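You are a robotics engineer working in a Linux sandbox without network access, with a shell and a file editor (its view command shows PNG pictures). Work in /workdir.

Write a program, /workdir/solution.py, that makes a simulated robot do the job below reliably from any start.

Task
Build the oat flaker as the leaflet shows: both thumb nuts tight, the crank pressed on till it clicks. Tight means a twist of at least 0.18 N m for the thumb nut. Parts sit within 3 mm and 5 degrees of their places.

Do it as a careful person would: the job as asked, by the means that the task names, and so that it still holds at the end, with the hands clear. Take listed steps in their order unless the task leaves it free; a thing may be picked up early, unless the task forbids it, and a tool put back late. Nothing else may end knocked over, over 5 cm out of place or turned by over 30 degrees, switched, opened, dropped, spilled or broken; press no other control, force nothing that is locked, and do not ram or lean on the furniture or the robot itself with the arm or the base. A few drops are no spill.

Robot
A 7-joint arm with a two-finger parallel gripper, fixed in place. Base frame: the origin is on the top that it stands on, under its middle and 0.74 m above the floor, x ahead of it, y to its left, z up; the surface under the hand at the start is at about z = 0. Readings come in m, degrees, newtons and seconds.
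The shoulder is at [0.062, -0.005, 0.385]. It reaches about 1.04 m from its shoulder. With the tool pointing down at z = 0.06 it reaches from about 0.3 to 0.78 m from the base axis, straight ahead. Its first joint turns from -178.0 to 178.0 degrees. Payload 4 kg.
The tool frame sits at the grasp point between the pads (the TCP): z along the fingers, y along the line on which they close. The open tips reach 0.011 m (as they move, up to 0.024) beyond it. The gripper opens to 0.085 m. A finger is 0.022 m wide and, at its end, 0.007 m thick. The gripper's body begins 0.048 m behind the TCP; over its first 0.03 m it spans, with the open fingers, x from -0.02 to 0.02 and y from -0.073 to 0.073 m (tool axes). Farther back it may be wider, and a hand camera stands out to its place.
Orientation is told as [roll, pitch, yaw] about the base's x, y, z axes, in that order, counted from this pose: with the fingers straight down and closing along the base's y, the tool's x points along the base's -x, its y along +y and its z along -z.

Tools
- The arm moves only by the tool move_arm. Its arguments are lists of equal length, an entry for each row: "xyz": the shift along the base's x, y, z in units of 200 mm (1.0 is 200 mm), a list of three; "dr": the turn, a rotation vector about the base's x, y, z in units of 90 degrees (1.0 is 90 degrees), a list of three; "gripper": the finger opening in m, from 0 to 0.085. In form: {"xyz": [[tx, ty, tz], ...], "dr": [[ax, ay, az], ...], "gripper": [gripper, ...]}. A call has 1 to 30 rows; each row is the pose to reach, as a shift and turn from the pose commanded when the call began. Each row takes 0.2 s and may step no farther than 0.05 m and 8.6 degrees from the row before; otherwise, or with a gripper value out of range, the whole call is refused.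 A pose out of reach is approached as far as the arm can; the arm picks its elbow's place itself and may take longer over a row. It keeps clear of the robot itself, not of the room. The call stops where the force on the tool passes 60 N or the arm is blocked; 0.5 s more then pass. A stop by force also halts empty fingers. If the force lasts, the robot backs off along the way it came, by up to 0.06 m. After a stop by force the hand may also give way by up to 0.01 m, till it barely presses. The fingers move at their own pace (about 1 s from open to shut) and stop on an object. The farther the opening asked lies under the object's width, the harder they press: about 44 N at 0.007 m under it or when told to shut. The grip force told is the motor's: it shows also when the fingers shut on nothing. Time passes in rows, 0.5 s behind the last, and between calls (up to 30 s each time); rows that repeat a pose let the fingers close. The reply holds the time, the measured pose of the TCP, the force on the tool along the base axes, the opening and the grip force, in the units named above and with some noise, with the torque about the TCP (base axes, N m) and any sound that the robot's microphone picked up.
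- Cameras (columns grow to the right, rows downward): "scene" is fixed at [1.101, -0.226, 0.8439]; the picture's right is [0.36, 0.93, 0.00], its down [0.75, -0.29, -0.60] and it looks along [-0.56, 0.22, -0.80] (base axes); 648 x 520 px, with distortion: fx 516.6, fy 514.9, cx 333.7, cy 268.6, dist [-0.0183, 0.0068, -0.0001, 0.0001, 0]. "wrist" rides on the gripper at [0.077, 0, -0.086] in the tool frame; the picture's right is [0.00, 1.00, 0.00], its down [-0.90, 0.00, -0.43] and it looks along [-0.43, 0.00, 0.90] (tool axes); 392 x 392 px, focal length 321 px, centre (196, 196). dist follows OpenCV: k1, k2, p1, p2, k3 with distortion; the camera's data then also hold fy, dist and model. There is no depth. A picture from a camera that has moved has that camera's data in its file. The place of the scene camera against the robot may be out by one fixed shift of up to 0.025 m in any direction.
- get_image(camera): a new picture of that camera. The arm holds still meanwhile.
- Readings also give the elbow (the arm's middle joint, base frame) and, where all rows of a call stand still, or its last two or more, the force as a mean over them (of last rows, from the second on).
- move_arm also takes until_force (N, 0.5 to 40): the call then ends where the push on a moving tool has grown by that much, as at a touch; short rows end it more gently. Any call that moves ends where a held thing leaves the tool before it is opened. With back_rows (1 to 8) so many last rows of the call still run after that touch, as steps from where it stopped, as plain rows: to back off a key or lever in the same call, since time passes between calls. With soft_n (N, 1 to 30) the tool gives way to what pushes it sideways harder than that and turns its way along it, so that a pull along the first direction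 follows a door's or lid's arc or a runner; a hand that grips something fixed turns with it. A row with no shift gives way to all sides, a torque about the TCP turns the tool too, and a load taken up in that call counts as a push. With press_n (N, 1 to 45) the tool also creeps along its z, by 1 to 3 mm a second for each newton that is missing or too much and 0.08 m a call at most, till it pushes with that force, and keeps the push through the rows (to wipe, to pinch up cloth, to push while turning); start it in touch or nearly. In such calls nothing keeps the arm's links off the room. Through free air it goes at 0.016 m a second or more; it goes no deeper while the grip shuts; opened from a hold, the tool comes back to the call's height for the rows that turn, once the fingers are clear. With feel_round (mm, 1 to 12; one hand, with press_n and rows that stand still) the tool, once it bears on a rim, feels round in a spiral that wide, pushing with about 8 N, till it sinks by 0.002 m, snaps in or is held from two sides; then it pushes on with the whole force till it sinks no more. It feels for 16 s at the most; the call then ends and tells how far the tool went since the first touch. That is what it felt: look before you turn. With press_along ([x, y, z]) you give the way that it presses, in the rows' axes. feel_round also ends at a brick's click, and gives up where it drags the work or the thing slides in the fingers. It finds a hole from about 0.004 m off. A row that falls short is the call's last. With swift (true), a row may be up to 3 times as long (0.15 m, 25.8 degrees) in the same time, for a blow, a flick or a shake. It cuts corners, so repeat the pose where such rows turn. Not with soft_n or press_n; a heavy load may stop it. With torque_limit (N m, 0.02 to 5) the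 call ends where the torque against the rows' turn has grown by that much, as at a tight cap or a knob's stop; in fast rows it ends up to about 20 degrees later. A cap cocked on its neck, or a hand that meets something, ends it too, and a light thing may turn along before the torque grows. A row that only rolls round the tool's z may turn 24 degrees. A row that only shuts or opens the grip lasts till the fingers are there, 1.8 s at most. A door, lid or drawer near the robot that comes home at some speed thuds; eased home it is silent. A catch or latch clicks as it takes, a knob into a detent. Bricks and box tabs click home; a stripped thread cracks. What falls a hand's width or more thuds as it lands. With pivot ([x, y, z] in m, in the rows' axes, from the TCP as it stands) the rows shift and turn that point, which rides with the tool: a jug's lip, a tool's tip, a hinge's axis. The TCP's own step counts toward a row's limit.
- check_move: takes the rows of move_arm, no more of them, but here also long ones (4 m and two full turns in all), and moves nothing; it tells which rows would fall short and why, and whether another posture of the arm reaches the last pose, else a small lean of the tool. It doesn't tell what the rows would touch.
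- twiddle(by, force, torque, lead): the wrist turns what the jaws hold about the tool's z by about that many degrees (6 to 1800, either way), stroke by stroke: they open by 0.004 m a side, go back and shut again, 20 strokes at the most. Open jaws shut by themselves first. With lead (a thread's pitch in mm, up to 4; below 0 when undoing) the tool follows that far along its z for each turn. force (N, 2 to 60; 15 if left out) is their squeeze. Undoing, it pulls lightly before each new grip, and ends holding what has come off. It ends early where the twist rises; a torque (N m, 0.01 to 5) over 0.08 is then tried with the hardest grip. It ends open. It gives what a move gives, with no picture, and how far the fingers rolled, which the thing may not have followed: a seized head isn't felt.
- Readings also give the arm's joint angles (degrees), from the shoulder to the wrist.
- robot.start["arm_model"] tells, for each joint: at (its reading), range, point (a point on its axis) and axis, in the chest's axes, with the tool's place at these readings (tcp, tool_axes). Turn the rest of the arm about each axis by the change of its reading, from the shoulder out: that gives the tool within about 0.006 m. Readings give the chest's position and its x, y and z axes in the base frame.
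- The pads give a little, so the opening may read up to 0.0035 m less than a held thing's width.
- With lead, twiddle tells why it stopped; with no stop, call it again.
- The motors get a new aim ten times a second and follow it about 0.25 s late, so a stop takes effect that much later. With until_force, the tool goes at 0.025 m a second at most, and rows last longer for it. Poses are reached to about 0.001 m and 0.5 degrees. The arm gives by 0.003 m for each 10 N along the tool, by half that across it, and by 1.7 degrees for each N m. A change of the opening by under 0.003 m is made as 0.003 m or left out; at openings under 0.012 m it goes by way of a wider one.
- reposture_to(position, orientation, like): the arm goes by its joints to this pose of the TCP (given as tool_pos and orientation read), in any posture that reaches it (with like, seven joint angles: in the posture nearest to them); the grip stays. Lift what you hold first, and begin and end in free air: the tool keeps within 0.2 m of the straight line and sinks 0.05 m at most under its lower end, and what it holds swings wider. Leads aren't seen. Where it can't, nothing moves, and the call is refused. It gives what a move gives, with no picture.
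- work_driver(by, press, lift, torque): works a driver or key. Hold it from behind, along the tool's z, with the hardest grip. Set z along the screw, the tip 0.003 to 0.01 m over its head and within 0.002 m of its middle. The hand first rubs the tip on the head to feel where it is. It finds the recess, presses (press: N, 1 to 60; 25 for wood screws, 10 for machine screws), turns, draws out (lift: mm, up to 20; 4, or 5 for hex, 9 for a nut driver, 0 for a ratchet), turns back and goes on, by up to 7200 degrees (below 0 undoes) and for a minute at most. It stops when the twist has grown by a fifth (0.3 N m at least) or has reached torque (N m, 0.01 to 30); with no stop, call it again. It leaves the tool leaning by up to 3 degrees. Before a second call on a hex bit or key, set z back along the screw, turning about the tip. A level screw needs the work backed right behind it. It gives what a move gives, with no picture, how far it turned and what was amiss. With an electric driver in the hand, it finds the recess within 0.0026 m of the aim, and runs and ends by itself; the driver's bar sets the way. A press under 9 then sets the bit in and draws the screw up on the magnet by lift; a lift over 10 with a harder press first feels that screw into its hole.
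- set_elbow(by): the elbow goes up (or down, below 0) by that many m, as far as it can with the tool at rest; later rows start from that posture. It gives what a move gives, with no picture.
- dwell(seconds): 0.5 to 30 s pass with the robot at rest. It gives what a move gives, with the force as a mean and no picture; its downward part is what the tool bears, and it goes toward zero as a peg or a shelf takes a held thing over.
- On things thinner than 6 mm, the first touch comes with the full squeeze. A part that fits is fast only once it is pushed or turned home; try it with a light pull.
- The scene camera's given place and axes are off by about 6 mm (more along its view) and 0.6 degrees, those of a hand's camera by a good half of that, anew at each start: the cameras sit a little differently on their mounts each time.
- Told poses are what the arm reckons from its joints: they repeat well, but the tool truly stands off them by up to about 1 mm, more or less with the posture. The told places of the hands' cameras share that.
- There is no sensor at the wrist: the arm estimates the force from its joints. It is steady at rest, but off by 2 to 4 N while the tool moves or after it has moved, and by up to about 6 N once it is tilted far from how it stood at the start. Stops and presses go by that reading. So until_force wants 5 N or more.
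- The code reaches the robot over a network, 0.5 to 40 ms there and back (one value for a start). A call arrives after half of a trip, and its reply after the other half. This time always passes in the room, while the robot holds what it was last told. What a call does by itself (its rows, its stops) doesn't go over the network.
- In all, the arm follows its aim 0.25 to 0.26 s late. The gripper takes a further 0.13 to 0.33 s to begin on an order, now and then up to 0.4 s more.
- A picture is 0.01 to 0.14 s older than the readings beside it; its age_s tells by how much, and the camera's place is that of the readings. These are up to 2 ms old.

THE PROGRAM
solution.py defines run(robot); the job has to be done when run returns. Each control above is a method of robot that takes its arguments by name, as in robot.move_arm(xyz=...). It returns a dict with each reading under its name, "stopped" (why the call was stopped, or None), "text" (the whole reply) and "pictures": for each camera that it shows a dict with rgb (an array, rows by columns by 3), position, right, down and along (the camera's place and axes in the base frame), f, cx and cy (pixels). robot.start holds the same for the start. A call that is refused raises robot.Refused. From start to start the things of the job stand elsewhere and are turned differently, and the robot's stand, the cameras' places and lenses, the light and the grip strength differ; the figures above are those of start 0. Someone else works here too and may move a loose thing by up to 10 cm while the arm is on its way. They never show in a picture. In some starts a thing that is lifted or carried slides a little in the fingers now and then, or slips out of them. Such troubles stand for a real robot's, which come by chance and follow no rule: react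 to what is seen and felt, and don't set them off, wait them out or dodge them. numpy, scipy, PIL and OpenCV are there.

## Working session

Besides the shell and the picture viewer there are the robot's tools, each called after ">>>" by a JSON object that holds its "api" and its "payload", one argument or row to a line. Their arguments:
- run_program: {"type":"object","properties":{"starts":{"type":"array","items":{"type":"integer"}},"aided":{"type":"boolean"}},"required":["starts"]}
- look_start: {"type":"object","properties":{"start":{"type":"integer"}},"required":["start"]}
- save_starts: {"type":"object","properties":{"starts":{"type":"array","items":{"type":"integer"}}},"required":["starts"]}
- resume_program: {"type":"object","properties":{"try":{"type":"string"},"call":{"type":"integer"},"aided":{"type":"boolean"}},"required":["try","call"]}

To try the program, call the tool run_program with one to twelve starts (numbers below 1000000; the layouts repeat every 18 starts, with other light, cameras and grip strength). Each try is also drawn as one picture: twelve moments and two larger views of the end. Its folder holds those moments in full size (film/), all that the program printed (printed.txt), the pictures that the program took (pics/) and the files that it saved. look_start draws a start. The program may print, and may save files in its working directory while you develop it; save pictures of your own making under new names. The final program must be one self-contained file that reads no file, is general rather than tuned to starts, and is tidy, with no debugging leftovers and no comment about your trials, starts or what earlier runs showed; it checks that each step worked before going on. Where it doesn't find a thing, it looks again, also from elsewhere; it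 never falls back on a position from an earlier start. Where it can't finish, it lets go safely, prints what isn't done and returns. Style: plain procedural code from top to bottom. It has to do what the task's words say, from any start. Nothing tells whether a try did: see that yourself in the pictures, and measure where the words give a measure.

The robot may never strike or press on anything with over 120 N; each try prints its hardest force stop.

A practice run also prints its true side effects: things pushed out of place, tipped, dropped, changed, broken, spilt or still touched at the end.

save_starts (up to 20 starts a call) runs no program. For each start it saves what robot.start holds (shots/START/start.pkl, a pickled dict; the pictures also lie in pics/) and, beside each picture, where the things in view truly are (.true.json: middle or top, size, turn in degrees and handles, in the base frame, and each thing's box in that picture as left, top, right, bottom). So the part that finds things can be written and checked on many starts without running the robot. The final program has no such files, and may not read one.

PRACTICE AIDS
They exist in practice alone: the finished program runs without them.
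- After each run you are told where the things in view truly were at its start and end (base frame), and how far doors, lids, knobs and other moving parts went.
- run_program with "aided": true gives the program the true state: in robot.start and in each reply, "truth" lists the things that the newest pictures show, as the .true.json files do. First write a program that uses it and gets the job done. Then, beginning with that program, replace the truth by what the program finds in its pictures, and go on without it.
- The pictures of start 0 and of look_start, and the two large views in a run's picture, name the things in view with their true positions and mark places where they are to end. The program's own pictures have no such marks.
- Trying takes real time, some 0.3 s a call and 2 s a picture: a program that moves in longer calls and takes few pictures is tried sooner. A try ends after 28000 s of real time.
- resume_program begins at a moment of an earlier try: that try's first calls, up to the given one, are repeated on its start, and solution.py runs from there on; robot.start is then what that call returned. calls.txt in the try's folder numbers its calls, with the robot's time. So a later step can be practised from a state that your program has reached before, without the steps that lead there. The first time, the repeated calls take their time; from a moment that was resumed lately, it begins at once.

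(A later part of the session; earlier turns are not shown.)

```bash
cd /workdir && cat src/60_search.py src/80_watching.py
```

```text
# ---------------------------------------------------------------- finding things

# The directions of a part that may point down when it lies at rest; the usual one comes first.
UNDERSIDES = {"frame": [-Z], "scoop": [-Z, X, -X, Z], "bearing": [-Z, X, Z, Y], "keeper": [-Z, X, Y],
              "idle roller": [-Z], "drive roller": [-Z], "bridge": [-Z], "nut": [-Z, X, Z],
              "hopper": [-Z, unit([1, 0, -0.45]), Z], "lid": [-Z, unit([0.7, 0, 0.7])], "crank": [-Y, Y]}
MAIN_COLOUR = {"frame": "wood", "hopper": "green", "scoop": "green", "crank": "red", "drive roller": "brass",
               "bridge": "wood", "lid": "wood", "nut": "brass", "keeper": "black", "bearing": "white",
               "idle roller": "steel"}
RANDOM = np.random.default_rng(0)


def evidence(view, colour, skip):
    """The colour maps from -1 (against) to 1 (for), and 0 where something else is known to be."""
    free = np.zeros(view["size"][::-1], np.uint8)
    free[2:-2, 2:-2] = 1
    known = [(MODELS[thing["kind"]], thing["T"]) for name, thing in WORLD.items()
             if thing["kind"] in MAIN_COLOUR and name not in skip]
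    for shape, T in known + [(hand_shape(view["opening"])["model"], view["tool"]), *view["holding"]]:
        for s in shape["solids"] * (id(shape) not in skip):
            corners = apply(inverse(eye_of(view)) @ T, s["corners"])
            if corners[:, 2].max() > 0.02:
                corners[:, 2] = corners[:, 2].clip(0.02)
                cv2.fillConvexPoly(free, cv2.convexHull(np.round(project(view, corners)).astype(np.int32)), 0)
    maps = view["colours"].reshape(len(COLOURS), *free.shape)
    stands_out = 0.62 * view["on board"] * (1 - maps[COLOURS.index("board")])
    maps = (2 * np.maximum(maps, np.maximum(maps[COLOURS.index(colour)], stands_out)) - 1) * cv2.erode(free, np.ones((3, 3)))
    return cv2.GaussianBlur(maps.reshape(view["colours"].shape), (0, 0), 1)


def silhouette_scores(shape, turns, middles, views, maps):
    """For many poses: how far the evidence is for a model within its silhouette and against it just outside."""
    points, areas, colours = shape["patches"]
    grow = 1 + 0.008 / np.ptp(shape["corners"], axis=0)
    points = np.float32(np.vstack([points - shape["middle"], (points - shape["middle"]) * grow]))
    areas, colours = np.float32(np.vstack([areas, areas * grow.prod() / grow])), np.tile(colours, 2)
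    signs, shares = [np.repeat(pair, len(points) // 2) for pair in ((1.7, -0.7), (0.3, 0.7))]
    scores, totals = np.zeros((2, len(turns)))
    for view, image in zip(views, maps):
        back = inverse(eye_of(view))
        R = np.float32((back[:3, :3] @ turns).transpose(0, 2, 1))
        at = points @ R + np.float32(apply(back, middles))[:, None]
        size = np.maximum(0, -np.einsum("nij,nij->ni", areas @ R, at)) / at[..., 2].clip(0.05)
        uv = np.clip(project(view, at), 0, view["size"] - 1) + colours[:, None] * (0, view["size"][1])
        said = sample(image, uv)
        scores += (size * said) @ signs
        totals += (size * (0.15 + 0.85 * np.abs(said))) @ shares
    return scores / (totals + 1e-9)


def floor_gaps(shape, turns, middles, count=150):
    """For many poses: how far a part is above the board, or above the table where the board isn't."""
    points = np.vstack([p[::1 + len(p) // count] for p in (shape["point"], shape["corners"])]) - shape["middle"]
    points = apply(inverse(WORLD["board"]["T"]), points @ turns.transpose(0, 2, 1) + middles[:, None])
    inside = 0.02 - np.linalg.norm(np.maximum(np.abs(points[..., :2]) - (0.41, 0.1), 0), axis=-1)
    return (points[..., 2] - BOARD_TOP * ramp(inside, 0, 2 * MM)).min(1)


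def settled(shape, T):
    """The pose that a part would sink into from this one, by tilting alone."""
    R, middle, step = T[:3, :3], apply(T, shape["middle"]), 5
    axes = np.array([ORIGIN] + [heading(a) for a in range(0, 360, 15)])
    for _ in range(40):
        turns = Rotation.from_rotvec(axes * step, degrees=True).as_matrix() @ R
        gaps = floor_gaps(shape, turns, np.tile(middle, (len(axes), 1)), 600)
        R, step = turns[gaps.argmax()], step if gaps.max() > gaps[0] + 0.002 * MM else step / 2
        if step < 0.1:
            break
    return pose(middle - gaps.max() * Z - R @ shape["middle"], R)


def search(kind, underside, centre, spread, views, maps, lean, lift, count=200):
    """The pose near a centre whose silhouette suits best, with that side down and leaning about so much.

    The part is kept `lift` above the floor, or at any height if that is None."""
    shape = MODELS[kind]
    level = Rotation.from_matrix(aligning(underside, -Z))
    turns = Rotation.from_rotvec(np.linspace(0, 360, count)[:, None] * Z, degrees=True) * level
    middles, wobble = np.tile(centre, (count, 1)), np.array([lean, lean, 14.0])
    for step in range(12 if lean else 8):
        changed = ((np.arange(count) >= 10) | (step == 0))[:, None]
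        turns = Rotation.from_rotvec(RANDOM.normal(size=(count, 3)) * wobble * changed, degrees=True) * turns
        middles = middles + RANDOM.normal(size=(count, 3)) * spread * changed
        if lift is not None:
            middles[:, 2] += lift - floor_gaps(shape, turns.as_matrix(), middles)
        scores = silhouette_scores(shape, turns.as_matrix(), middles, views, maps)
        best = np.argsort(-scores)[np.arange(count) % 20]
        turns, middles, spread, wobble = turns[best], middles[best], (0.77 if lean else 0.68) * spread, 0.8 * wobble
    R = turns[0].as_matrix()
    return pose(middles[0] - R @ shape["middle"], R), scores[best[0]]


def views_of(point, views):
    """The last few of the views that have the point in them."""
    return [view for view in views if in_picture(view, pixels(view, point), 0)][-5:]


def twins(kind, T):
    """A pose, and those that give nearly the same silhouette."""
    middle = pose(MODELS[kind]["middle"])
    changes = {"frame": [turn(Z, a) for a in (90, 180, 270)], "drive roller": [turn(Z, 180)], "scoop": [turn(Z, 180)],
               "bearing": [middle @ turn(Y, 180) @ inverse(middle)], "nut": [middle @ turn(Y, 180) @ inverse(middle)]}
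    return [T] + [T @ change for change in changes.get(kind, ())]


def judge(name, kind, T, views, maps, prior, bonus):
    """Fits a guess and rates it by its edges and its silhouette; likely ways of lying count more."""
    shape = MODELS[kind]
    T, edges = fit(kind, T, views, (name,), prior)
    turns, middles = T[None, :3, :3], apply(T, shape["middle"])[None]
    quality = max(edges - 0.2, (edges + silhouette_scores(shape, turns, middles, views, maps)[0]) / 2)
    movable = [other for other in WORLD if other == name or other not in ("leaflet", "stand", "frame")]
    quality -= 0.4 * ramp(clearance(apply(T, shape["skin"]), movable, MM), -5 * MM, -10 * MM)
    usual = angle(T[:3, :3] @ UNDERSIDES[kind][0], -Z) < 45 or (kind == "keeper" and T[2, 2] < -0.7)
    sunk = ramp(floor_gaps(shape, turns, middles)[0], -2 * MM, -6 * MM)
    return {"T": T, "quality": quality, "score": quality + bonus + 0.04 * usual - 0.1 * sunk}


NOTHING = {"T": None, "quality": 0, "score": 0}


def recognise(name, centre, views, spread=0.01, anywhere=False):
    """Tries each way that a part may lie near a point, and gives the best."""
    kind, views = KINDS[name], views_of(centre, views)
    if len(views) < 2:
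        return NOTHING
    maps = [evidence(view, MAIN_COLOUR[kind], (name,)) for view in views]
    lifts = (8 * MM, 0) if kind == "bridge" else (0,)
    ways = [(side, 0, lift) for side in UNDERSIDES[kind] for lift in lifts]
    from_edge = np.abs(np.abs(apply(inverse(WORLD["board"]["T"]), centre)[:2]) - (0.43, 0.12)).min()
    if anywhere or kind == "frame" or from_edge < MODELS[kind]["radius"] + 2 * spread:
        ways += [(side, 2 if kind == "frame" else 14, None if anywhere else 0) for side in UNDERSIDES[kind]]
    results = [search(kind, side, centre, spread, views, maps, lean, lift) for side, lean, lift in ways]
    enough = max(0.15, max(score for _, score in results) - 0.2)
    judged = []
    if name in WORLD and np.linalg.norm(middle_of(name) - centre) < 0.015:
        T = WORLD[name]["T"]
        upright = np.abs(T[2, :3]).max() > 0.999 or "roller" in kind
        results.append((T, 1))
        ways.append((Z, 0 if upright else 1, 0))
    for (found, score), (side, lean, _) in zip(results, ways):
        for T in twins(kind, found) if score > enough else ():
            if lean or kind == "frame" or np.abs(side).max() < 1:
                judged.append(judge(name, kind, T, views, maps, trust(8, 6), 0.1 * (kind == "frame")))
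            else:
                judged.append(judge(name, kind, T, views, maps, trust((0.2, 0.2, 10), (10, 10, 0.3)), 0.1))
            if lean and kind != "frame":
                T = settled(MODELS[kind], judged[-1]["T"])
                if gap(T, judged[-1]["T"])[1] < 50:
                    judged.append(judge(name, kind, T, views, maps, trust((0.4, 0.4, 10), (10, 10, 0.4)), 0.08))
    return max(judged + [NOTHING], key=lambda result: result["score"])


def likely_places(name, kind, views, count):
    """Where on and round the board the views agree that a part's colour is."""
    shape, cell = MODELS[kind], 0.004
    us, vs = np.meshgrid(np.arange(-0.62, 0.62, cell), np.arange(-0.3, 0.3, cell))
    grid = apply(WORLD["board"]["T"], np.dstack([us, vs, np.full(us.shape, BOARD_TOP + min(shape["radius"] / 2, 0.05) - 0.006)]))
    votes, voters = np.zeros(us.shape), np.full(us.shape, 0.5)
    for view in views:
        image = np.vsplit(evidence(view, MAIN_COLOUR[kind], (name,)), len(COLOURS))[COLOURS.index(MAIN_COLOUR[kind])]
        vote = sample(image, pixels(view, grid))
        votes, voters = votes + vote.clip(0), voters + np.abs(vote)
    size = {"frame": 0.035, "hopper": 0.015, "scoop": 0.018, "bridge": 0.015, "lid": 0.015}.get(kind, 0.007) / cell
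    share = votes / voters
    peaks = cv2.GaussianBlur(share, (0, 0), size) - 0.8 * cv2.GaussianBlur(share, (0, 0), 2.5 * size)
    for other in ("leaflet", "stand"):
        if other in WORLD:
            peaks[distance(shape_of(other), apply(inverse(WORLD[other]["T"]), grid.reshape(-1, 3))).reshape(us.shape) < 0] = 0
    places = []
    while len(places) < count and peaks.max() > 0.06:
        places.append(grid.reshape(-1, 3)[peaks.argmax()])
        peaks[np.linalg.norm(grid - places[-1], axis=2) < max(0.03, 0.8 * shape["radius"])] = 0
    return places


def find(name, views):
    """Searches the views for a part; notes it if it is there."""
    kind, best = KINDS[name], NOTHING
    for place in likely_places(name, kind, views, 6):
        best = max(best, recognise(name, place, views), key=lambda result: result["score"])
        if best["quality"] > 0.78:
            break
    if best["quality"] > 0.45:
        put(name, kind, best["T"])
    return best["quality"]


LEVEL = trust((0.01, 0.01, 5), (50, 50, 0.01))


def find_board(views):
    guesses = [WORLD["board"]["T"] @ pose(X * along) for along in (-0.03, 0, 0.03)]
    fits = [fit("board", T, views, ("board",), LEVEL, (18, 14, 10, 8, 6, 4, 3, 2, 1.5)) for T in guesses]
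    put("board", "board", max(fits, key=lambda found: found[1])[0])
    for view in views:
        sort_colours(view)


def find_leaflet(views):
    """The leaflet stands along one side of the board: the side where green drawings show."""
    sheet = np.mgrid[-0.2:0.2:60j, 0.19:0.3:20j, 0:0:1j].reshape(3, -1).T
    sheet[:, 2] = 2 * (sheet[:, 1] - 0.19)
    sides = [WORLD["board"]["T"] @ turn(Z, a) for a in (0, 180)]
    green = np.zeros(2)
    for (k, side), view in itertools.product(enumerate(sides), views):
        uv = pixels(view, apply(side, sheet))
        shown = in_picture(view, uv) & ~covered(view, apply(side, sheet))
        green[k] += shown @ sample(view["colours"], (uv + (0, COLOURS.index("green") * view["size"][1]))[None])[0]
    fits = [fit("leaflet", sides[green.argmax()] @ pose((along, out, 0)), views, ("leaflet",), LEVEL, (12, 8, 5, 3, 2, 1.5))
            for along in np.arange(-0.12, 0.13, 0.04) for out in (0.165, 0.195, 0.225)]
    put("leaflet", "leaflet", max(fits, key=lambda found: found[1])[0])


# ---------------------------------------------------------------- keeping track of things

SURE = 0.55
SEEMS_NEARER = 1.5 * MM  # by so much a part in the fingers looks nearer to the camera than it is


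class Stuck(Exception):
    """The job can't go on."""


def views_round(target, reach, slants, skip=(), size=0.02):
    """Pictures of a target from several sides."""
    views = []
    for slant in slants:
        view = look(target, reach, slant, views, skip, size)
        views += [view] if view else []
    return views


def survey(slant, aside=0.03):
    """Pictures all along the board."""
    stops = [(u, aside * (-1) ** k, BOARD_TOP) for k, u in enumerate(np.linspace(-0.42, 0.42, 7))]
    views = []
    for stop in sorted(apply(WORLD["board"]["T"], stops), key=np.linalg.norm):
        view = look(stop, 0.45, slant, views[-1:])
        views += [view] if view else []
    return views


def take_stock():
    """Finds the board, the leaflet and the parts, and how the camera sits."""
    pictures = STATE["robot"].start["pictures"]
    STATE["told mount"] = STATE["mount"] = inverse(tool()) @ camera_pose(pictures["wrist"])
    put("board", "board", board_in_scene(view_of(pictures["scene"])))
    put("unknown", "unknown", WORLD["board"]["T"])
    move(shifted(tool(), Z * max(0, 0.34 - tool()[2, 3])))
    views = survey(16)
    del WORLD["unknown"]
    find_board(views)
    find_leaflet(views)
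    large = ["frame", "hopper", "bridge", "lid"]
    for name in large:
        find(name, views)
    if "frame" not in WORLD and find("frame", survey(28, 0.08)) < 0.45:
        raise Stuck("the frame was not found")
    close = views_round(middle_of("frame"), 0.24, (10, 45, 45, 45), ("frame",))
    calibrate(views + close, [name for name in ["board"] + large if name in WORLD])
    for name in KINDS:
        find(name, views + close if name == "frame" else views)
    calibrate(views + close, [name for name in ["board", *KINDS] if name in WORLD])
    for name, kind in (("bridge", "rest"), ("idle roller", "cradle"), ("drive roller", "cradle")):
        if name in WORLD:
            along = unit(WORLD[name]["T"][:3, 0] * (1, 1, 0))
            put(f"{name}'s {kind}", kind, pose((*middle_of(name)[:2], BOARD_TOP), np.c_[along, np.cross(Z, along), Z]))


def audit(views):
    """Forgets the loose parts that the views should show but don't."""
    for name in [name for name in KINDS if name in WORLD and name != "frame"]:
        points = apply(WORLD[name]["T"], shape_of(name)["patches"][0])
        showing = [view for view in views
                   if (in_picture(view, pixels(view, points)) & ~covered(view, points, (name,))).mean() > 0.7]
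        if showing and colouring(KINDS[name], WORLD[name]["T"], showing, (name,)) < 0.15:
            del WORLD[name]


def locate(name):
    """Makes sure from close by where a part lies, and searches for it if it isn't where it was."""
    last = STATE["lost"].pop(name, None)
    for attempt in range(5):
        if name in WORLD:
            last = middle_of(name)
            views = views_round(last, 0.15 + 1.1 * shape_of(name)["radius"], (20, 40), (name,))
            found = recognise(name, last, views, anywhere=last[2] > 0.06 or attempt > 1)
            if found["quality"] > SURE - 0.03 * attempt:
                put(name, KINDS[name], found["T"])
                return True
            del WORLD[name]
        if attempt == 0 and last is not None:
            views = views_round(last * (1, 1, 0), 0.38, (15, 30, 30))
        else:
            views = survey(12 + 6 * attempt, 0.1 * (-1) ** attempt)
        audit(views)
        for lost in [name] + [other for other in KINDS if other != name]:
            if lost not in WORLD and lost not in STATE["seated"] and lost != (STATE["held"] or {}).get("name"):
                find(lost, views)
    return False


def spin_lock(kind, T):
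    """The weight that keeps a round part from turning about its axis in a fit."""
    turns = (0.1, 1e3, 1e3) if "roller" in kind else (1e3, 1e3, 0.1 if kind in ROUND else 1e3)
    return trust(turns, 1e3, T[:3, :3])


def see_grip(view):
    """Measures how the held part sits between the fingers; gives how well it was seen.

    One picture tells little of depth, so the part keeps its depth in the fingers unless it has clearly slid."""
    held, axes = STATE["held"], view["tool"][:3, :3]
    shape, pads = MODELS[held["kind"]], pose(held["centre"])

    def fitted(slip, pitch, depth):
        guess = view["tool"] @ slip @ held["grip"]
        lever = apply(view["tool"], held["centre"]) - guess[:3, 3]
        prior = trust((0.15, pitch, 0.15), (3, 0.3, depth), axes, lever) + spin_lock(held["kind"], guess)
        return fit(held["kind"], guess, [view], (id(shape),), prior, (4, 3, 2, 2, 1.5, 1.5, 1, 1))

    steady = best = fitted(pose(), 0.15, 0.03)
    for x, z, pitch in ((0, 0, 0), (0, 0, 9), (0, 0, -9), (0, 5, 0), (5, 0, 0), (-5, 0, 0), (0, -4, 0), (0, 9, 0),
                        (0, 0, 20), (0, 0, -20), (0, 0, 35), (0, 0, -35)):
        T, quality = fitted(pose(np.array((x, 0, z)) * MM) @ pads @ turn(Y, pitch) @ inverse(pads), 6, 3)
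        sight = unit((held["centre"] - STATE["mount"][:3, 3]) * (1, 0, 1))
        slid = shifted(T, axes @ sight * SEEMS_NEARER), quality
        off, turned = gap(slid[0] @ inverse(held["grip"]) @ pads, steady[0] @ inverse(held["grip"]) @ pads)
        if max(off, np.radians(turned) * shape["radius"]) > 2.5 * MM and slid[1] > best[1] + 0.04:
            best = slid
        if best[1] > 0.75:
            break
    if best[1] > 0.4:
        held["grip"] = inverse(view["tool"]) @ best[0]
        view["holding"] = ((shape, best[0]),)
    return best[1]


def see_frame(views):
    """Measures the frame's pose anew; False if it isn't near where it was. It keeps its height and tilt unless it has rocked."""
    before = WORLD["frame"]["T"]
    T, quality = fit("frame", before, views, ("frame",), trust(1, 3))
    if angle(T[:3, 2], before[:3, 2]) < {1: 1.5, 2: 0.9}.get(len(views), 0):
        steady = nudged(before, difference(T, before) * (0, 0, 1, 1, 1, 0))
        T, quality = fit("frame", steady, views, ("frame",), trust((0.005, 0.005, 2), (3, 3, 0.01)), (3, 2, 1.5, 1, 1))
    if quality > 0.45:
        put("frame", "frame", T)
    return quality > 0.45


def locate_frame():
    if not see_frame(views_round(middle_of("frame"), 0.26, (25, 45), ("frame",))):
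        if not locate("frame"):
            raise Stuck("the frame is lost")
        measure_frame()


def measure_frame():
    return see_frame(views_round(middle_of("frame"), 0.24, (10, 45, 45, 45), ("frame",)))
```

```bash
cd /workdir && cat src/70_grips.py
```

```text
# ---------------------------------------------------------------- grips

def cloud(xs, ys, zs):
    """Points a millimetre apart that fill a line or a rectangle."""
    spans = [np.arange(span[0], span[-1] + 0.01) for span in map(np.atleast_1d, (xs, ys, zs))]
    return np.stack(np.meshgrid(*spans), -1).reshape(-1, 3) * MM


def grips_on(kind, closing, approach, across, contact, spots, depths, pitches, offsets=(0,), cost=0.0):
    """Tool poses, in a part's frame, whose pads cover enough of the contact points (lengths in mm).

    The pads close along one axis; their tips go so deep past a spot, from a direction pitched about that axis."""
    found, shape, tip = [], MODELS[kind], tip_reach(across * MM)
    line_contact = (np.ptp(contact, axis=0) > 0).sum() == 1
    for side, spot, pitch, depth, offset in itertools.product((1, -1), spots, pitches, depths, offsets):
        z = spin(closing, pitch) @ approach
        R = np.c_[np.cross(side * closing, z), side * closing, z]
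        G = pose(np.array(spot) * MM + z * (depth * MM - tip) + R[:, 0] * offset * MM, R)
        on_pad = apply(inverse(G), contact)
        on_pad = on_pad[(np.abs(on_pad[:, 0]) < 10.01 * MM) & (on_pad[:, 2] < tip) & (on_pad[:, 2] > tip - 28 * MM)]
        size = len(on_pad) if line_contact else 0.8 * np.sqrt(len(on_pad))
        if size < 5:
            continue
        centre = on_pad.mean(0)
        if distance(hand_shape((across + 3) * MM)["whole"], apply(inverse(G), shape["skin"])).min() > 0.9 * MM:
            lever = apply(G, centre) - shape["middle"]
            found.append({"G": G, "width": across * MM, "centre": centre, "off middle": np.hypot(*lever[:2]),
                          "cost": cost + 10 / min(size, 14) + 25 * np.linalg.norm(lever) + 30 * abs(centre[0])})
    return found


def grips_of(kind):
    """All ways to hold a kind of part."""
    if "grips" in MODELS[kind]:
        return MODELS[kind]["grips"]
    around, upper = range(0, 360, 15), range(-60, 61, 15)
    if kind in ("bearing", "keeper"):
        high = 21 if kind == "bearing" else 12
        spots = [(0, y, high / 2) for y in (0, 18, 37)]
        top = cloud((-7, 7), (-47, 47), high / 2)
        top = top[(np.abs(np.abs(top[:, 1]) - 15.5 * MM) > 4.5 * MM) | (kind == "keeper")]
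        found = (grips_on(kind, X, -Z, 16, cloud(0, (-47, 47), (0.5, high)), spots, (high / 2 - 3, 0.5, -2), around)
                 + grips_on(kind, Z, X, high, top, spots, (5, 1, -2), around))
    elif kind == "scoop":
        found = grips_on(kind, X, -Z, 58, cloud(0, (-38, 38), (2, 35)), [(0, y, 28) for y in (0, 25, -25)],
                         (12, 4), range(-60, 61, 15))
        for y in (-41.6, 41.6):
            found += grips_on(kind, Y, -Z, 2.4, cloud((-24, 24), y, (16, 35.5)), [(0, y, 30)], (0.5, 8, -2),
                              range(-45, 46, 15), (0, 10, -10))
        for roll in (0, 15, -15, 30, -30):
            found += grips_on(kind, spin(Y, roll) @ X, spin(Y, roll) @ -Z, 15.8, cloud(0, (-59, -53), 20),
                              [(0, -58, 20)], (8,), upper, cost=1)
    elif kind == "bridge":
        found = grips_on(kind, Y, -Z, 48, cloud((-55, 55), 0, (0.5, 7.5)), [(x, 0, 4) for x in (0, 20, 40)],
                         (5, 2, 0), range(-45, 46, 15))
    elif kind == "nut":
        found = grips_on(kind, X, -Z, 25.4, cloud(0, 0, (4.4, 13.5)), [(0, 0, 9)], (5, 2.5, 0.5, -1), range(0, 181, 15),
                         (0, 5, -5, 8.5, -8.5))
    elif kind == "hopper":
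        found = grips_on(kind, X, -Z, 58, cloud(0, 0, (43, 65)), [(0, 0, 54)], (8, 2), range(0, 181, 15))
    elif kind == "lid":
        found = (grips_on(kind, X, -Z, 21.6, cloud(0, 0, (19.5, 30.5)), [(0, 0, 25)], (7, 3), range(0, 61, 15), (0, 4, -4))
                 + grips_on(kind, X, -Z, 58.6, cloud(0, 0, (6, 11)), [(0, 0, 8.5)], (4,), range(0, 181, 15), cost=1))
    elif kind == "crank":
        found = []
        for roll in (0, 15, -15, 165, 180, 195):
            found += grips_on(kind, spin(X, roll) @ Z, spin(X, roll) @ Y, 20, cloud((1, 21), 0, 0), [(4, 0, 0), (1, 0, 0)],
                              (6, 3.5), (-30, -15, -7, 0, 7, 15, 30), (0, 2, -2))
    else:
        face = cloud(0, (-14, 14), (-14, 14))
        found = (grips_on(kind, X, -Z, 64, face[np.linalg.norm(face, axis=1) < 14 * MM], [(0, 0, 10)], (4.5,), (0,),
                          (0, 3.5, -3.5), cost=0.5)
                 + grips_on(kind, Y, -Z, 30, cloud((-31, 31), 0, 0), [(0, 0, 0)], (7,), range(-45, 46, 15)))
    MODELS[kind]["grips"] = {key: np.array([grip[key] for grip in found]) for key in found[0]}
    return MODELS[kind]["grips"]


def symmetries(kind):
    """The turns that leave a part looking as before."""
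    if kind in ROUND:
        return [turn(Z, a) for a in range(0, 360, 15)]
    if "roller" in kind:
        return [turn(X, a) @ turn(Z, b) for a in range(0, 360, 5) for b in (0, 180)[:1 + (kind == "idle roller")]]
    same = [turn(Z, a) for a in (0, 180)[:1 + (kind in ("bearing", "keeper", "bridge"))]]
    if kind in ("keeper", "bridge"):
        same += [pose(2 * MODELS[kind]["middle"]) @ turn(Y, 180) @ T for T in same]
    return same


def hand_clearance(tools, opening, skip=(), extra=(), limit=0.01):
    """The least distance between the hand, at any of the tool poses, and the known and extra things."""
    hand = hand_shape(opening)
    tools = np.reshape(tools, (-1, 4, 4))
    least = clearance(hand["fine"] @ tools[:, :3, :3].transpose(0, 2, 1) + tools[:, None, :3, 3], skip, limit)
    things = [(thing["kind"], thing["T"]) for name, thing in WORLD.items() if name not in skip] + list(extra)
    for (kind, T), tool_pose in itertools.product(things, tools):
        shape, relative = MODELS[kind], inverse(tool_pose) @ T
        if least > 0 and "skin" in shape and distance(hand["whole"], apply(relative, [shape["middle"]]))[0] < shape["radius"]:
            least = min(least, distance(hand["whole"], apply(relative, shape["skin"])).min())
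    return least


# ---------------------------------------------------------------- planning how to get a part to its seat

BACK_OFF = 0.05


def stop_at(kind, T, cost=0.0, seat=None, rolls=(0,)):
    """A pose where a part is taken or left, with the tool's pose and a first cost for each grip there.

    A narrow part may be taken with the hand rolled against it: the pads then turn it straight."""
    grips = grips_of(kind)
    tools = (T @ np.array(symmetries(kind)))[:, None] @ grips["G"]
    costs = np.full(tools.shape[:2], cost)
    centres = np.array([pose(centre) for centre in grips["centre"]])
    tools = np.concatenate([tools @ centres @ turn(X, roll) @ np.linalg.inv(centres) for roll in rolls])
    costs = np.concatenate([costs + np.where(grips["width"] < 0.022, abs(roll) / 4, np.inf if roll else 0) for roll in rolls])
    tilt = np.degrees(np.arccos(np.clip(-tools[..., 2, 2], -1, 1)))
    lowest = (tools[..., 2, 3] + tip_reach(grips["width"]) * tools[..., 2, 2] - 0.011 * np.abs(tools[..., 2, 0])
              - (grips["width"] / 2 + 0.007) * np.abs(tools[..., 2, 1]))
    floor = BOARD_TOP if apply(T, MODELS[kind]["corners"])[:, 2].min() > BOARD_TOP - MM else 0
    costs += (tilt / 40) ** 2 + 1.5 * tools[..., 2, 0].clip(-1, 0) ** 2
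    for failed in STATE["failed"]:
        costs += 2.5 * ((np.abs(tools - failed)[..., :3, :] < (0.2, 0.2, 0.2, 0.012)).all((-1, -2)))
    costs[(tilt > 92) | (lowest < floor + MM)] = np.inf
    if seat and kind in ("bearing", "keeper", "bridge"):
        costs += (grips["off middle"] / 0.015) ** 2
    if seat and kind == "nut":
        costs[:, (grips["G"][:, 2, 2] > -0.999) | (np.abs(grips["centre"][:, 0]) > MM)] = np.inf
    open_ = np.isfinite(costs)
    if open_.any():
        q, ok = postures(tools[open_])
        costs[open_] += np.where(ok, 0.12 * (q[:, 4] ** 2 + q[:, 6] ** 2) + 3 * (np.abs(q[:, 3] - 1.45) - 0.75).clip(0) ** 2
                                 + 2 * q[:, 2] ** 2, np.inf)
    return {"T": T, "tools": tools, "costs": costs, "openings": {}, "seat": seat}


def way_in(T, seat):
    """The tool poses that lead to a tool pose: along the fingers, or along a seat's path."""
    if seat is None:
        return [shifted(T, -BACK_OFF * T[:3, 2]), T]
    return [shifted(T, shift) for shift in seat["path"]] + [T]


def try_out(name, kind, stop, variant, grip):
    """What the tightness of the room costs for one grip at one stop, and how wide to open there."""
    T, across, seat = stop["tools"][variant, grip], grips_of(kind)["width"][grip], stop["seat"]
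    if clearance(apply(T, hand_shape(across + 6 * MM)["fine"]), (name,), 2 * MM) < MM:
        return np.inf, None
    ins, outs = way_in(T, seat), way_in(T, None)
    ways = ins, outs, [T, shifted(T, 0.07 * Z)], [outs[0], shifted(outs[0], 0.07 * Z)]
    paths = [np.concatenate([line(a, b, 0.02) for a, b in zip(way, way[1:])]) for way in ways]
    q, ok = postures(ins[0])
    if not ok[0] or not line_reachable(np.concatenate(paths), q[0]):
        return np.inf, None
    others = [other for other in WORLD if other not in FLOOR]
    if hand_clearance(T, across, others) < 1.2 * MM:
        return np.inf, None
    best = (np.inf, None)
    for play in (3 * MM,) if seat else (7 * MM, 4 * MM):
        opening = min(0.085, max(0.0125, across + 2 * play))
        room = hand_clearance(paths[1], opening, FLOOR + (name,))
        if room < MM or hand_clearance(paths[1], opening, others, [(kind, stop["T"])]) < MM:
            continue
        if seat:
            room = min(room, hand_clearance(paths[0], across, (name,)))
            load = apply(inverse(T) @ stop["T"], MODELS[kind]["skin"])
            if clearance(np.array([apply(at, load) for at in paths[0]]), (name, "frame")) < 2 * MM:
                continue
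        if room >= MM:
            best = min(best, (3.5 * max(0, 1 - room / (7 * MM)) ** 2 + 0.6 * (play == 4 * MM), opening))
            if room > 6 * MM:
                break
    return best


def chosen(kind, stop, variant, grip):
    T = stop["tools"][variant, grip]
    return {"tool": T, "part": T @ inverse(grips_of(kind)["G"][grip]), "opening": stop["openings"][variant, grip],
            "seat": stop["seat"]}


def best_stop(name, stops, grip):
    """The cheapest of the stops at which the hand can leave a part that it holds by a given grip."""
    options = sorted((cost, k, variant) for k, stop in enumerate(stops) for variant, cost in enumerate(stop["costs"][:, grip]))
    for cost, k, variant in options:
        if np.isfinite(cost):
            cost, stops[k]["openings"][variant, grip] = try_out(name, KINDS[name], stops[k], variant, grip)
            if np.isfinite(cost):
                return chosen(KINDS[name], stops[k], variant, grip)
    return None


def cheapest_plan(name, kind, first, between, seats):
    """The first transfer on the cheapest way from a stop to one of the seats, by any of the stops between."""
    stops = [first] + between + seats
    grip_costs = grips_of(kind)["cost"] + 2.5
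    table = np.array([stop["costs"].min(0) for stop in stops])
    for _ in range(1500):
        remaining = np.r_[np.full(1 + len(between), np.inf), np.zeros(len(seats))]
        for _ in range(4):
            onward = table[1:] + remaining[1:, None]
            total = table[:1 + len(between)] + grip_costs + onward.min(0)
            remaining[:1 + len(between)] = total.min(1)
        if not np.isfinite(remaining[0]):
            return None
        steps, here = [], 0
        while here <= len(between) and len(steps) < 8:
            grip = total[here].argmin()
            steps += [(here, grip), (1 + onward[:, grip].argmin(), grip)]
            here = steps[-1][0]
        steps = [(k, stops[k]["costs"][:, grip].argmin(), grip) for k, grip in steps]
        untried = [(k, variant, grip) for k, variant, grip in steps if (variant, grip) not in stops[k]["openings"]]
        if not untried:
            take, leave = [chosen(kind, stops[k], variant, grip) for k, variant, grip in steps[:2]]
            grips, grip = grips_of(kind), steps[0][2]
            hold = {"index": grip, "grip": inverse(grips["G"][grip]), "width": grips["width"][grip],
                    "centre": grips["centre"][grip]}
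            return {"take": take, "leave": leave, "hold": hold, "cost": remaining[0], "transfers": len(steps) // 2}
        for k, variant, grip in untried:
            cost, stops[k]["openings"][variant, grip] = try_out(name, kind, stops[k], variant, grip)
            stops[k]["costs"][variant, grip] += cost
            table[k, grip] = stops[k]["costs"][:, grip].min()
    return None


def free_spots(name):
    """Places on the board with room round them and within easy reach, the best first."""
    spots = apply(WORLD["board"]["T"], np.mgrid[-0.38:0.38:39j, -0.07:0.07:8j, BOARD_TOP:BOARD_TOP:1j].reshape(3, -1).T)
    room = np.array([clearance(spot + np.outer((0.005, 0.06), Z), FLOOR + (name,), 0.11) for spot in spots])
    merit = np.where(room > min(0.04, MODELS[KINDS[name]]["radius"] + 0.012), room, -np.inf)
    merit -= 0.25 * np.abs(np.linalg.norm(spots, axis=1) - 0.52)
    best = []
    while len(best) < 3 and np.isfinite(merit.max()):
        best.append(spots[merit.argmax()])
        merit[np.linalg.norm(spots - best[-1], axis=1) < 0.07] = -np.inf
    return best


def resting_stops(name, spot):
    """The poses in which a part can be left at a spot, to be taken again by another grip."""
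    kind, stops = KINDS[name], []
    shape = MODELS[kind]
    for side in UNDERSIDES[kind]:
        upright_round = kind in ROUND and abs(side[2]) == 1
        for yaw in range(0, 360, 360 if upright_round else 30) if np.abs(side).max() == 1 else ():
            R = spin(Z, yaw) @ aligning(side, -Z)
            T = pose(spot - R @ shape["middle"], R)
            T = shifted(T, Z * (BOARD_TOP - apply(T, shape["corners"])[:, 2].min()))
            if clearance(apply(T, shape["skin"]), FLOOR + (name,)) > 8 * MM:
                stops.append(stop_at(kind, T))
    return stops


def plan_for(name):
    """How to take a part and where to leave it next: in one of the seats, or on the board in another pose."""
    kind = KINDS[name]
    rolls = (0, 8, -8, 15, -15, 22, -22, 30, -30) if kind in ("bearing", "keeper") else (0,)
    first = stop_at(kind, WORLD[name]["T"], rolls=rolls)
    goals = [stop_at(kind, seat["T"], seat["cost"], seat) for seat in seats_for(kind)]
    best = cheapest_plan(name, kind, first, [], goals)
    for spot in free_spots(name) if best is None or best["cost"] > 11 else ():
        plan = cheapest_plan(name, kind, first, resting_stops(name, spot), goals)
        if plan and (best is None or plan["cost"] < best["cost"]):
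            best = plan
        if plan:
            break
    return best


# ---------------------------------------------------------------- the seats (mm, in the frame's axes)

def join(name, home, T):
    """Makes a seated part one with the frame's model; T is its pose in the frame's axes."""
    STATE["seated"][name] = {"kind": KINDS[name], "home": home, "T": T}
    WORLD.pop(name, None)
    MODELS["frame"] = joined(MODELS["frame"], MODELS[KINDS[name]], T)


def nominal_seats(kind):
    """Where a kind of part belongs."""
    places = {"scoop": [(0, -6, 15.5)], "bearing": [(-42, 0, 71.2), (42, 0, 71.2)], "idle roller": [(0, 15.5, 87.3)],
              "drive roller": [(0, -15.5, 87.3)], "keeper": [(-42, 0, 92.2), (42, 0, 92.2)], "bridge": [(0, 0, 104.2)],
              "nut": [(-42, 0, 112.2), (42, 0, 112.2)], "hopper": [(0, 0, 105.2)], "lid": [(0, 0, 165.2)],
              "crank": [(63, -15.5, 87.3)]}
    return [pose(np.array(place) * MM) for place in places[kind]]


def seats_for(kind):
    """The free seats of a kind of part: where it is let go, and the shifts that lead there."""
    frame, seats = WORLD["frame"]["T"], []
    for home in nominal_seats(kind):
        if any(part["kind"] == kind and np.linalg.norm(home[:2, 3] - part["home"][:2, 3]) < 5 * MM for part in STATE["seated"].values()):
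            continue
        above = 129 - home[2, 3] / MM
        if kind == "scoop":
            ways = [(pose(), [(0, -out, 125), (0, -out, 20), (0, -out, 1.5), (0, 0, 1.5)], cost)
                    for out, cost in ((60, 0), (40, 1), (20, 2))]
        elif kind == "crank":
            ways = [(pose(out * MM * X) @ turn(X, a), [(34 - out, 0, 0), (22 - out, 0, 0)], out + 2 + abs(a) / 60)
                    for a in range(-90, 91, 15) for out in (-2, 0.5, 3, 6)]
        elif kind == "nut":
            ways = [(pose(8 * MM * Z), [(0, 0, 30), (0, 0, 9)], 0)]
        elif kind in ("hopper", "lid"):
            ways = [(pose(), [(0, 0, 40), (0, 0, 12)], 0)]
        elif "roller" in kind:
            ways = [(pose(high * MM * Z), [(0, 0, 70), (0, 0, 22)], 0.15 * high) for high in (0, 2.5)]
        else:
            ways = [(pose(high * MM * Z), [(0, 0, above + 20 - high), (0, 0, above - high)], 0.15 * high)
                    for high in ((0, 3, 5.5) if kind == "keeper" else (0,))]
        for change, path, cost in ways:
            seats.append({"home": home, "T": frame @ home @ change, "cost": cost, "shifts": np.array(path) * MM,
                          "path": np.array(path) * MM @ frame[:3, :3].T})
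    return seats
```

```bash
cd /workdir && cat src/85_handling.py src/86_nudging.py src/87_fastening.py src/90_main.py
```

```text
# ---------------------------------------------------------------- taking and leaving parts

# In mm: how far aside and how high a seated part may seem to be, and how far its seat truly lets it move.
LEEWAY = {"scoop": (2.3, 3, 2.3), "idle roller": (4, 4.2, (2, 0.3, 0)), "drive roller": (4, 4.2, (2, 0.3, 0)),
          "nut": (3, 3, 0), "hopper": (3.5, 3, 1), "lid": (4, 3, 2), "crank": (5, 3.5, (2, 0, 0))}


def feel(goal, step=2 * MM, limit=7):
    """Moves gently, and stops at a touch; gives the distance that was left."""
    move(goal, step=step, until_force=limit)
    return gap(goal, tool())[0]


def holding():
    """Whether the fingers still stand at the held part's width."""
    return -4.5 * MM < width() - STATE["held"]["width"] < 3 * MM


def held_corners():
    return apply(tool() @ STATE["held"]["grip"], MODELS[STATE["held"]["kind"]]["corners"])


def lift():
    """Raises the held part off what it lay on, and clear of the frame's pins if it was among them."""
    frame, corners = WORLD["frame"]["T"], held_corners()
    if (np.abs(apply(inverse(frame), corners.mean(0))[:2]) > (0.07, 0.06)).any():
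        return move(shifted(tool(), 0.04 * Z), step=0.008)
    rise = apply(frame, MODELS["frame"]["corners"])[:, 2].max() + 0.015 - corners[:, 2].min()
    return feel(shifted(tool(), max(rise, 0.03) * frame[:3, 2]), 5 * MM, 12) < 3 * MM


def take(name, plan):
    """Picks a part up; False if it isn't in the hand afterwards."""
    kind, goal, opening = KINDS[name], plan["take"]["tool"], plan["take"]["opening"]
    back = pose(-BACK_OFF * Z)
    if not travel(goal @ back, opening):
        return False
    before = WORLD[name]["T"]
    T, quality = fit(kind, before, [snap()], (name,), trust((0.3, 0.3, 2), (2, 2, 0.3)) + spin_lock(kind, before))
    if quality < 0.35 or gap(T, before)[0] > 5 * MM:
        return False
    goal = T @ inverse(before) @ goal
    settle(goal @ back)
    if feel(goal, 4 * MM, 8) < 2 * MM:
        fingers(0)
        STATE["held"] = {"name": name, "kind": kind, **plan["hold"]}
        STATE["held"]["grip"] = pose(apply(inverse(tool()), goal[:3, 3]) * (1, 0, 1)) @ plan["hold"]["grip"]
        if holding():
            del WORLD[name]
            if lift() and holding() and see_grip(snap()) > 0.4:
                return True
            put(name, kind, T)
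            if holding():
                feel(goal, 4 * MM)
        STATE["held"] = None
        fingers(opening)
    move(tool() @ back, step=0.012)
    return False


def let_go(opening):
    """Opens the fingers and backs away along them."""
    held, STATE["held"] = STATE["held"], None
    put(held["name"], held["kind"], tool() @ held["grip"])
    fingers(opening)
    move(tool() @ pose(-BACK_OFF * Z), step=0.012)


def set_down(stop):
    """Leaves the held part on the board; False if the hand couldn't get there."""
    held = STATE["held"]
    if not travel(shifted(stop["part"] @ inverse(held["grip"]), 0.04 * Z)) or not holding():
        return False
    see_grip(snap())
    goal = stop["part"] @ inverse(held["grip"])
    settle(shifted(goal, 0.012 * Z))
    feel(shifted(goal, -0.5 * MM * Z), 1.5 * MM, 6)
    let_go(stop["opening"])
    return True


def put_aside():
    """Frees the hand: sets down what it still holds, wherever there is room."""
    held = STATE["held"]
    for spot in free_spots(held["name"]):
        stop = holding() and best_stop(held["name"], resting_stops(held["name"], spot), held["index"])
        if stop and set_down(stop):
            return
    if holding():
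        feel(shifted(tool(), Z * (BOARD_TOP - held_corners()[:, 2].min())), 4 * MM)
        let_go(min(0.085, held["width"] + 0.012))
    else:
        STATE["held"], STATE["lost"][held["name"]] = None, tool()[:3, 3]


def work_in(goal, along):
    """Slides the held part home, and feels round for the way wherever it catches."""
    def ahead():
        return (goal[:3, 3] - tool()[:3, 3]) @ along

    STATE["clicked"] = False
    for near in {"nut": (1.5, 3.5, 3.5, 3.5), "crank": (6,) * 4}.get(STATE["held"]["kind"], (2.8,) * 5):
        feel(shifted(STATE["aim"], (max(ahead(), 0) + 0.5 * MM) * along), 3 * MM, 6)
        if not holding() or STATE["clicked"] or ahead() < near * MM:
            return holding() and (STATE["clicked"] or ahead() > -6 * MM)
        move(STATE["aim"], rest=2, press_n=9, feel_round=3, press_along=along.tolist())
    return False


def bring_to_seat(stop):
    """Carries the held part along its seat's path, looking at part and frame on the way."""
    held, seat = STATE["held"], stop["seat"]
    release = inverse(WORLD["frame"]["T"]) @ stop["part"]

    def aim(shift):
        return WORLD["frame"]["T"] @ pose(shift) @ release @ inverse(held["grip"])

    if not travel(aim(seat["shifts"][0])):
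        return False
    for count, shift in enumerate(seat["shifts"]):
        if count and feel(aim(shift), 5 * MM) > 2.5 * MM or not holding():
            return False
        if count < 2:
            view = snap()
            if see_grip(view) < 0.4 or not see_frame([view]):
                return False
            settle(aim(shift))
    return work_in(aim(ORIGIN), -unit(seat["path"][-1]))


def back_out(stop):
    """Draws the hand back out of a seat that the part didn't go into."""
    out = unit(stop["seat"]["path"][-1])
    left = (stop["tool"][:3, 3] + stop["seat"]["path"][0] - tool()[:3, 3]) @ out
    if left > 0 and gap(stop["tool"], tool())[0] < 0.15:
        feel(shifted(tool(), left * out), 5 * MM, 20)


def check_seat(name, home):
    """Looks whether a part that was let go sits in its seat, and if so counts it to the frame."""
    kind = KINDS[name]
    for last_try in (False, True):
        put(name, kind, WORLD["frame"]["T"] @ home)
        views = views_round(middle_of(name), 0.21, (35, 50), (name,))
        if views and see_frame(views):
            break
        if last_try:
            return False
        locate_frame()
    frame = WORLD["frame"]["T"]
    if kind == "crank":
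        guesses = [frame @ home @ pose(out * MM * X) @ turn(X, a) for out in (0, 7) for a in (0, 15, -15, 35, -35, 60, -60, 90, -90)]
    else:
        guesses = [frame @ pose(high * MM * Z) @ home for high in (0, 5, 9, 20, 30, 41)]
    T, quality = max((fit(kind, guess, views, (name,), trust(3, 3) + spin_lock(kind, guess)) for guess in guesses),
                     key=lambda found: found[1] - 0.05 * (gap(found[0], guesses[0])[0] > 3 * MM))
    put(name, kind, T)
    off = difference(inverse(frame) @ T, home)[3:] / MM
    aside, high, play = LEEWAY.get(kind, (3.5, 3.5, 0.4))
    askew = angle(T[:3, 0], frame[:3, 0]) if kind == "crank" else gap(T, frame @ home)[1]
    if quality < 0.45 or np.hypot(*off[:2]) > aside or abs(off[2]) > high or askew > (8 if kind in ("nut", "crank") else 4):
        return False
    join(name, home, shifted(home, np.clip(off, -np.array(play), play) * (MM, MM, 0)))
    return True


# ---------------------------------------------------------------- pushing things with the finger tips

def tips_at(point, R, opening, towards):
    """The tool pose at which the finger tips, where they stand out farthest in a direction, are at a point."""
    half = opening / 2 + 7.5 * MM
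    corners = np.array([(x, y, tip_reach(opening)) for x in (-0.011, 0.011) for y in (-half, half)]) @ R.T
    ahead = corners @ towards
    return pose(point - corners[ahead > ahead.max() - MM].mean(0), R)


def can_follow(tools, opening, skip):
    """Whether the hand can go through the tool poses without touching anything but what is skipped."""
    path = np.concatenate([line(a, b, 0.01) for a, b in zip(tools, tools[1:])])
    q, ok = postures(path[0])
    return ok[0] and line_reachable(path, q[0]) and hand_clearance(path, opening, skip) > 1.5 * MM


def steady_frame():
    """Shoves the frame a little further onto the board if it stands so far over the edge that a push would tip it."""
    frame, board = WORLD["frame"]["T"], WORLD["board"]["T"]
    across = apply(inverse(board), frame[:3, 3])[1]
    inward, over = -np.sign(across) * board[:3, 1], abs(across) - 0.072
    if over < 0.014:
        return
    side = min((0.07 * X, -0.07 * X, 0.06 * Y, -0.06 * Y), key=lambda side: frame[:3, :3] @ unit(side) @ inward)
    push = -unit(frame[:3, :3] @ side * (1, 1, 0))
    far, skin = min(over / (push @ inward), 0.038 - STATE["shoved"]), apply(frame, MODELS["frame"]["skin"])
    while far > 0 and clearance(skin + np.linspace(0.3, 1, 4)[:, None, None] * far * push, FLOOR + ("frame",)) < 4 * MM:
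        far -= 4 * MM
    contact = np.r_[apply(frame, side)[:2], BOARD_TOP + 3 * MM]
    for lean, opening, facing in itertools.product((18, 12, 25, 6), (0.07, 0.03), (-1, 1)) if far > 8 * MM else ():
        R = spin(np.cross(push, Z), lean) @ np.c_[facing * push, facing * np.cross(-Z, push), -Z]
        touch = tips_at(contact, R, opening, push - 0.5 * Z)
        above, ready, end = [shifted(touch, shift) for shift in (0.06 * Z - 0.012 * push, -0.012 * push, far * push)]
        if (can_follow([above, ready, shifted(touch, -4 * MM * push)], opening, ())
                and can_follow([touch, end], opening, ("frame",)) and travel(above, opening)):
            if feel(ready, 4 * MM) < 3 * MM:
                feel(end, 3 * MM, 28)
            moved = max(0, (tool()[:3, 3] - touch[:3, 3]) @ push)
            move(shifted(tool(), -0.012 * push))
            move(shifted(tool(), 0.06 * Z))
            STATE["shoved"] += max(moved, 0.012)
            put("frame", "frame", pose(frame[:3, 3] + moved * push, aligning(frame[:3, 2], Z) @ frame[:3, :3]))
            if not measure_frame():
                locate_frame()
            return


def drags(name):
    """The shifts that would bring a part into more room without running it into anything, the best first."""
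    skin = apply(WORLD[name]["T"], shape_of(name)["skin"])
    skip = (name, "table") + ("board",) * bool(skin[:, 2].min() > BOARD_TOP - 3 * MM)
    least = min(clearance(skin, skip), 2 * MM) - MM
    options = []
    for a, far in itertools.product(range(0, 360, 15), (0.02, 0.04)):
        shift = far * heading(a)
        middle = middle_of(name) + shift
        off_board = (np.abs(apply(inverse(WORLD["board"]["T"]), middle)[:2]) - (0.43, 0.12)).max()
        if clearance(skin + np.linspace(0.25, 1, 4)[:, None, None] * shift, skip) > least:
            merit = clearance(skin + shift, skip) - 0.15 * abs(np.linalg.norm(middle) - 0.52) - 3 * max(0, off_board - 0.04)
            options.append((merit + RANDOM.uniform(0, 3 * MM), shift))
    return [shift for _, shift in sorted(options, key=lambda option: -option[0])]


def drag(name):
    """Draws a part that no grip reaches into more room, under the shut finger tips; False if it can't be reached."""
    skin, middle = apply(WORLD[name]["T"], shape_of(name)["skin"]), middle_of(name)
    top = skin[np.argmax(skin[:, 2] - 0.4 * np.linalg.norm((skin - middle)[:, :2], axis=1))]
    top = skin[(skin[:, 2] > top[2] - MM) & (np.linalg.norm(skin - top, axis=1) < 0.012)].mean(0)
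    leans = [spin(np.cross(middle, Z), tilt) for tilt in (0, 15, 25, 35)]
    for shift, lean, yaw in itertools.product(drags(name)[:8], leans, range(0, 360, 15)):
        touch = tips_at(top + 2.5 * MM * unit(shift), lean @ spin(Z, yaw) @ TOOL_DOWN, 0, -Z)
        above = shifted(touch, 0.05 * Z)
        if (can_follow([above, touch, shifted(touch, shift)], 0, (name,))
                and can_follow([above, shifted(touch, 4 * MM * Z)], 0, ()) and travel(above, 0)):
            feel(shifted(touch, -3 * MM * Z), 3 * MM, 5)
            move(STATE["aim"], rest=3, press_n=8, press_along=(-Z).tolist())
            move(shifted(STATE["aim"], shift), step=3 * MM, press_n=8, press_along=(-Z).tolist())
            move(shifted(tool(), 0.05 * Z), step=0.012)
            put(name, KINDS[name], shifted(WORLD[name]["T"], 0.8 * shift))
            return True
    return False


# ---------------------------------------------------------------- the thumb nuts and the crank

PITCH = 1.25  # mm
THREAD_START = 8.3 * MM  # above a nut's seat


def twist(by, torque):
    """Turns the nut between the fingers; gives how far they rolled and whether the twist rose to the torque."""
    reply = STATE["robot"].twiddle(by=by, force=15, torque=torque, lead=PITCH if by > 0 else -PITCH)
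    note(reply)
    STATE["opening"] = max(width(), 0.038)
    if width() < 0.035:
        fingers(0.038)
    return reply.get("fingers rolled", 0), "rose to the torque" in str(reply.get("stopped"))


def round_nut(home, height, R):
    """The tool pose, turned much like R, whose pads cover a nut that stands so high above its seat."""
    frame = WORLD["frame"]["T"]
    return pose(apply(frame, home[:3, 3] + (height + 3 * MM + tip_reach(0.0254)) * Z), aligning(R[:, 2], -frame[:3, 2]) @ R)


def screw_down(home):
    """Runs the nut that is between the fingers down its stud and tightens it; False if it didn't get tight."""
    STATE["held"], turned = None, 0
    for by in (360, 720, 720, 720, 540, 360):
        rolled, rose = twist(by, 0.24)
        turned += rolled
        settle(round_nut(home, max(0, THREAD_START - turned / 360 * PITCH * MM), tool()[:3, :3]))
        if rose or rolled < by / 2:
            break
    tight = (rose or rolled > 0) and any(twist(40, torque)[1] for torque in (0.34, 0.26, 0.21))
    move(tool() @ pose(-BACK_OFF * Z), step=0.012)
    return tight


def screw_again(name, home):
    """Goes back to a nut that is on its stud but not tight in its seat, eases it and screws it down anew."""
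    height = np.clip(apply(inverse(WORLD["frame"]["T"]), WORLD[name]["T"][:3, 3])[2] - home[2, 3], 0, THREAD_START)
    tools = np.array([round_nut(home, height, spin(Z, yaw) @ TOOL_DOWN) for yaw in range(0, 360, 30)])
    q, ok = postures(tools)
    goal = tools[np.argmin(np.abs(q[:, 6]) + 10 * ~ok)]
    if not travel(goal @ pose(-BACK_OFF * Z), 0.042) or feel(goal, 4 * MM, 8) > 2 * MM:
        return False
    twist(-200, 0.6)
    return screw_down(home)


def press_on():
    """Pushes the held crank along the shaft until it clicks; False if it isn't even on the shaft.

    After the click the roller is eased back to the middle of its end play."""
    along = -WORLD["frame"]["T"][:3, 0]
    for push in (7, 11):
        feel(shifted(tool(), 9 * MM * along), 1.5 * MM, push)
        if STATE["clicked"]:
            move(shifted(tool(), -2 * MM * along))
            return True
    here = shifted(tool(), -MM * along)
    move(here)
    borne = feel(shifted(here, -6 * MM * Z), 1.5 * MM, 6) > 2 * MM
    move(here)
    return borne and holding()


def push_home(home):
    """Pushes with the finger tips on the hub of the crank that hangs on the shaft; False if it didn't go home."""
    frame = WORLD["frame"]["T"]
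    put("crank", "crank", frame @ home)
    STATE["clicked"] = False
    for yaw, lean in itertools.product((180, 0), (0, 15, 30)):
        R = spin(Y, lean) @ spin(Z, yaw) @ TOOL_DOWN
        goal = frame @ pose(home[:3, 3] + (0.033, 0, -0.007) - tip_reach(0) * R[:, 2], R)
        ready = shifted(goal, 0.028 * frame[:3, 0])
        if postures([goal, ready])[1].all() and travel(shifted(ready, 0.04 * Z), 0):
            feel(ready, 4 * MM)
            left = feel(shifted(goal, -8 * MM * frame[:3, 0]), 2 * MM, 8)
            if not STATE["clicked"]:
                left = feel(shifted(goal, -8 * MM * frame[:3, 0]), MM, 8)
            move(ready, step=0.012)
            move(shifted(ready, 0.05 * Z))
            return STATE["clicked"] or 2 * MM < left < 9 * MM
    return False


def threaded_on(name):
    """The seat of a nut that is on its stud, or of the crank when it is on the shaft; else None."""
    at = apply(inverse(WORLD["frame"]["T"]), WORLD[name]["T"][:3, 3])
    axis = {"nut": Z, "crank": X}.get(KINDS[name])
    for seat in seats_for(KINDS[name]) if axis is not None else ():
        off = at - seat["home"][:3, 3]
        if np.linalg.norm(np.cross(off, axis)) < 4 * MM and -7 * MM < off @ axis < 13 * MM:
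            return seat["home"]
    return None


# ---------------------------------------------------------------- the job

ORDER = ["scoop", "bearing 1", "bearing 2", "idle roller", "drive roller", "keeper 1", "keeper 2", "bridge",
         "nut 1", "nut 2", "hopper", "lid", "crank"]


def transfer(name, plan):
    """Takes a part to a better place on the board, or into its seat; gives the seat if it was made fast there."""
    kind, stop = KINDS[name], plan["leave"]
    if not take(name, plan):
        STATE["failed"].append(plan["take"]["tool"])
        return None
    if stop["seat"] is None:
        if not set_down(stop):
            put_aside()
        return None
    home = stop["seat"]["home"]
    if kind != "crank":
        home = home @ inverse(stop["seat"]["T"]) @ stop["part"]
    if not bring_to_seat(stop) or kind == "crank" and not press_on():
        STATE["failed"].append(stop["tool"])
        back_out(stop)
        put_aside()
        locate_frame()
        return None
    if kind == "nut":
        fast = screw_down(home)
    else:
        let_go(stop["opening"])
        fast = kind != "crank" or STATE["clicked"] or push_home(home)
    put(name, kind, WORLD["frame"]["T"] @ home)
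    return home if fast else None


def install(name):
    """Gets one part from wherever it lies into its seat."""
    for _ in range(14):
        steady_frame()
        if not locate(name):
            raise Stuck(f"the {KINDS[name]} was not found")
        home = threaded_on(name)
        if home is not None:
            fast = push_home(home) if name == "crank" else screw_again(name, home)
        else:
            plan = plan_for(name)
            if plan is None:
                drag(name)
                continue
            home = transfer(name, plan)
            fast = home is not None
        if fast and check_seat(name, home):
            return
    raise Stuck(f"the {KINDS[name]} could not be brought into its seat")


def run(robot):
    connect(robot)
    try:
        take_stock()
        for name in ORDER:
            install(name)
        print("The oat flaker is built.")
    except (Stuck, robot.Refused) as reason:
        print(f"Stopped: {reason}. Not fitted:", ", ".join(name for name in ORDER if name not in STATE["seated"]))
        if STATE["held"]:
            put_aside()
    feel(shifted(tool(), 0.05 * Z), 5 * MM)
```

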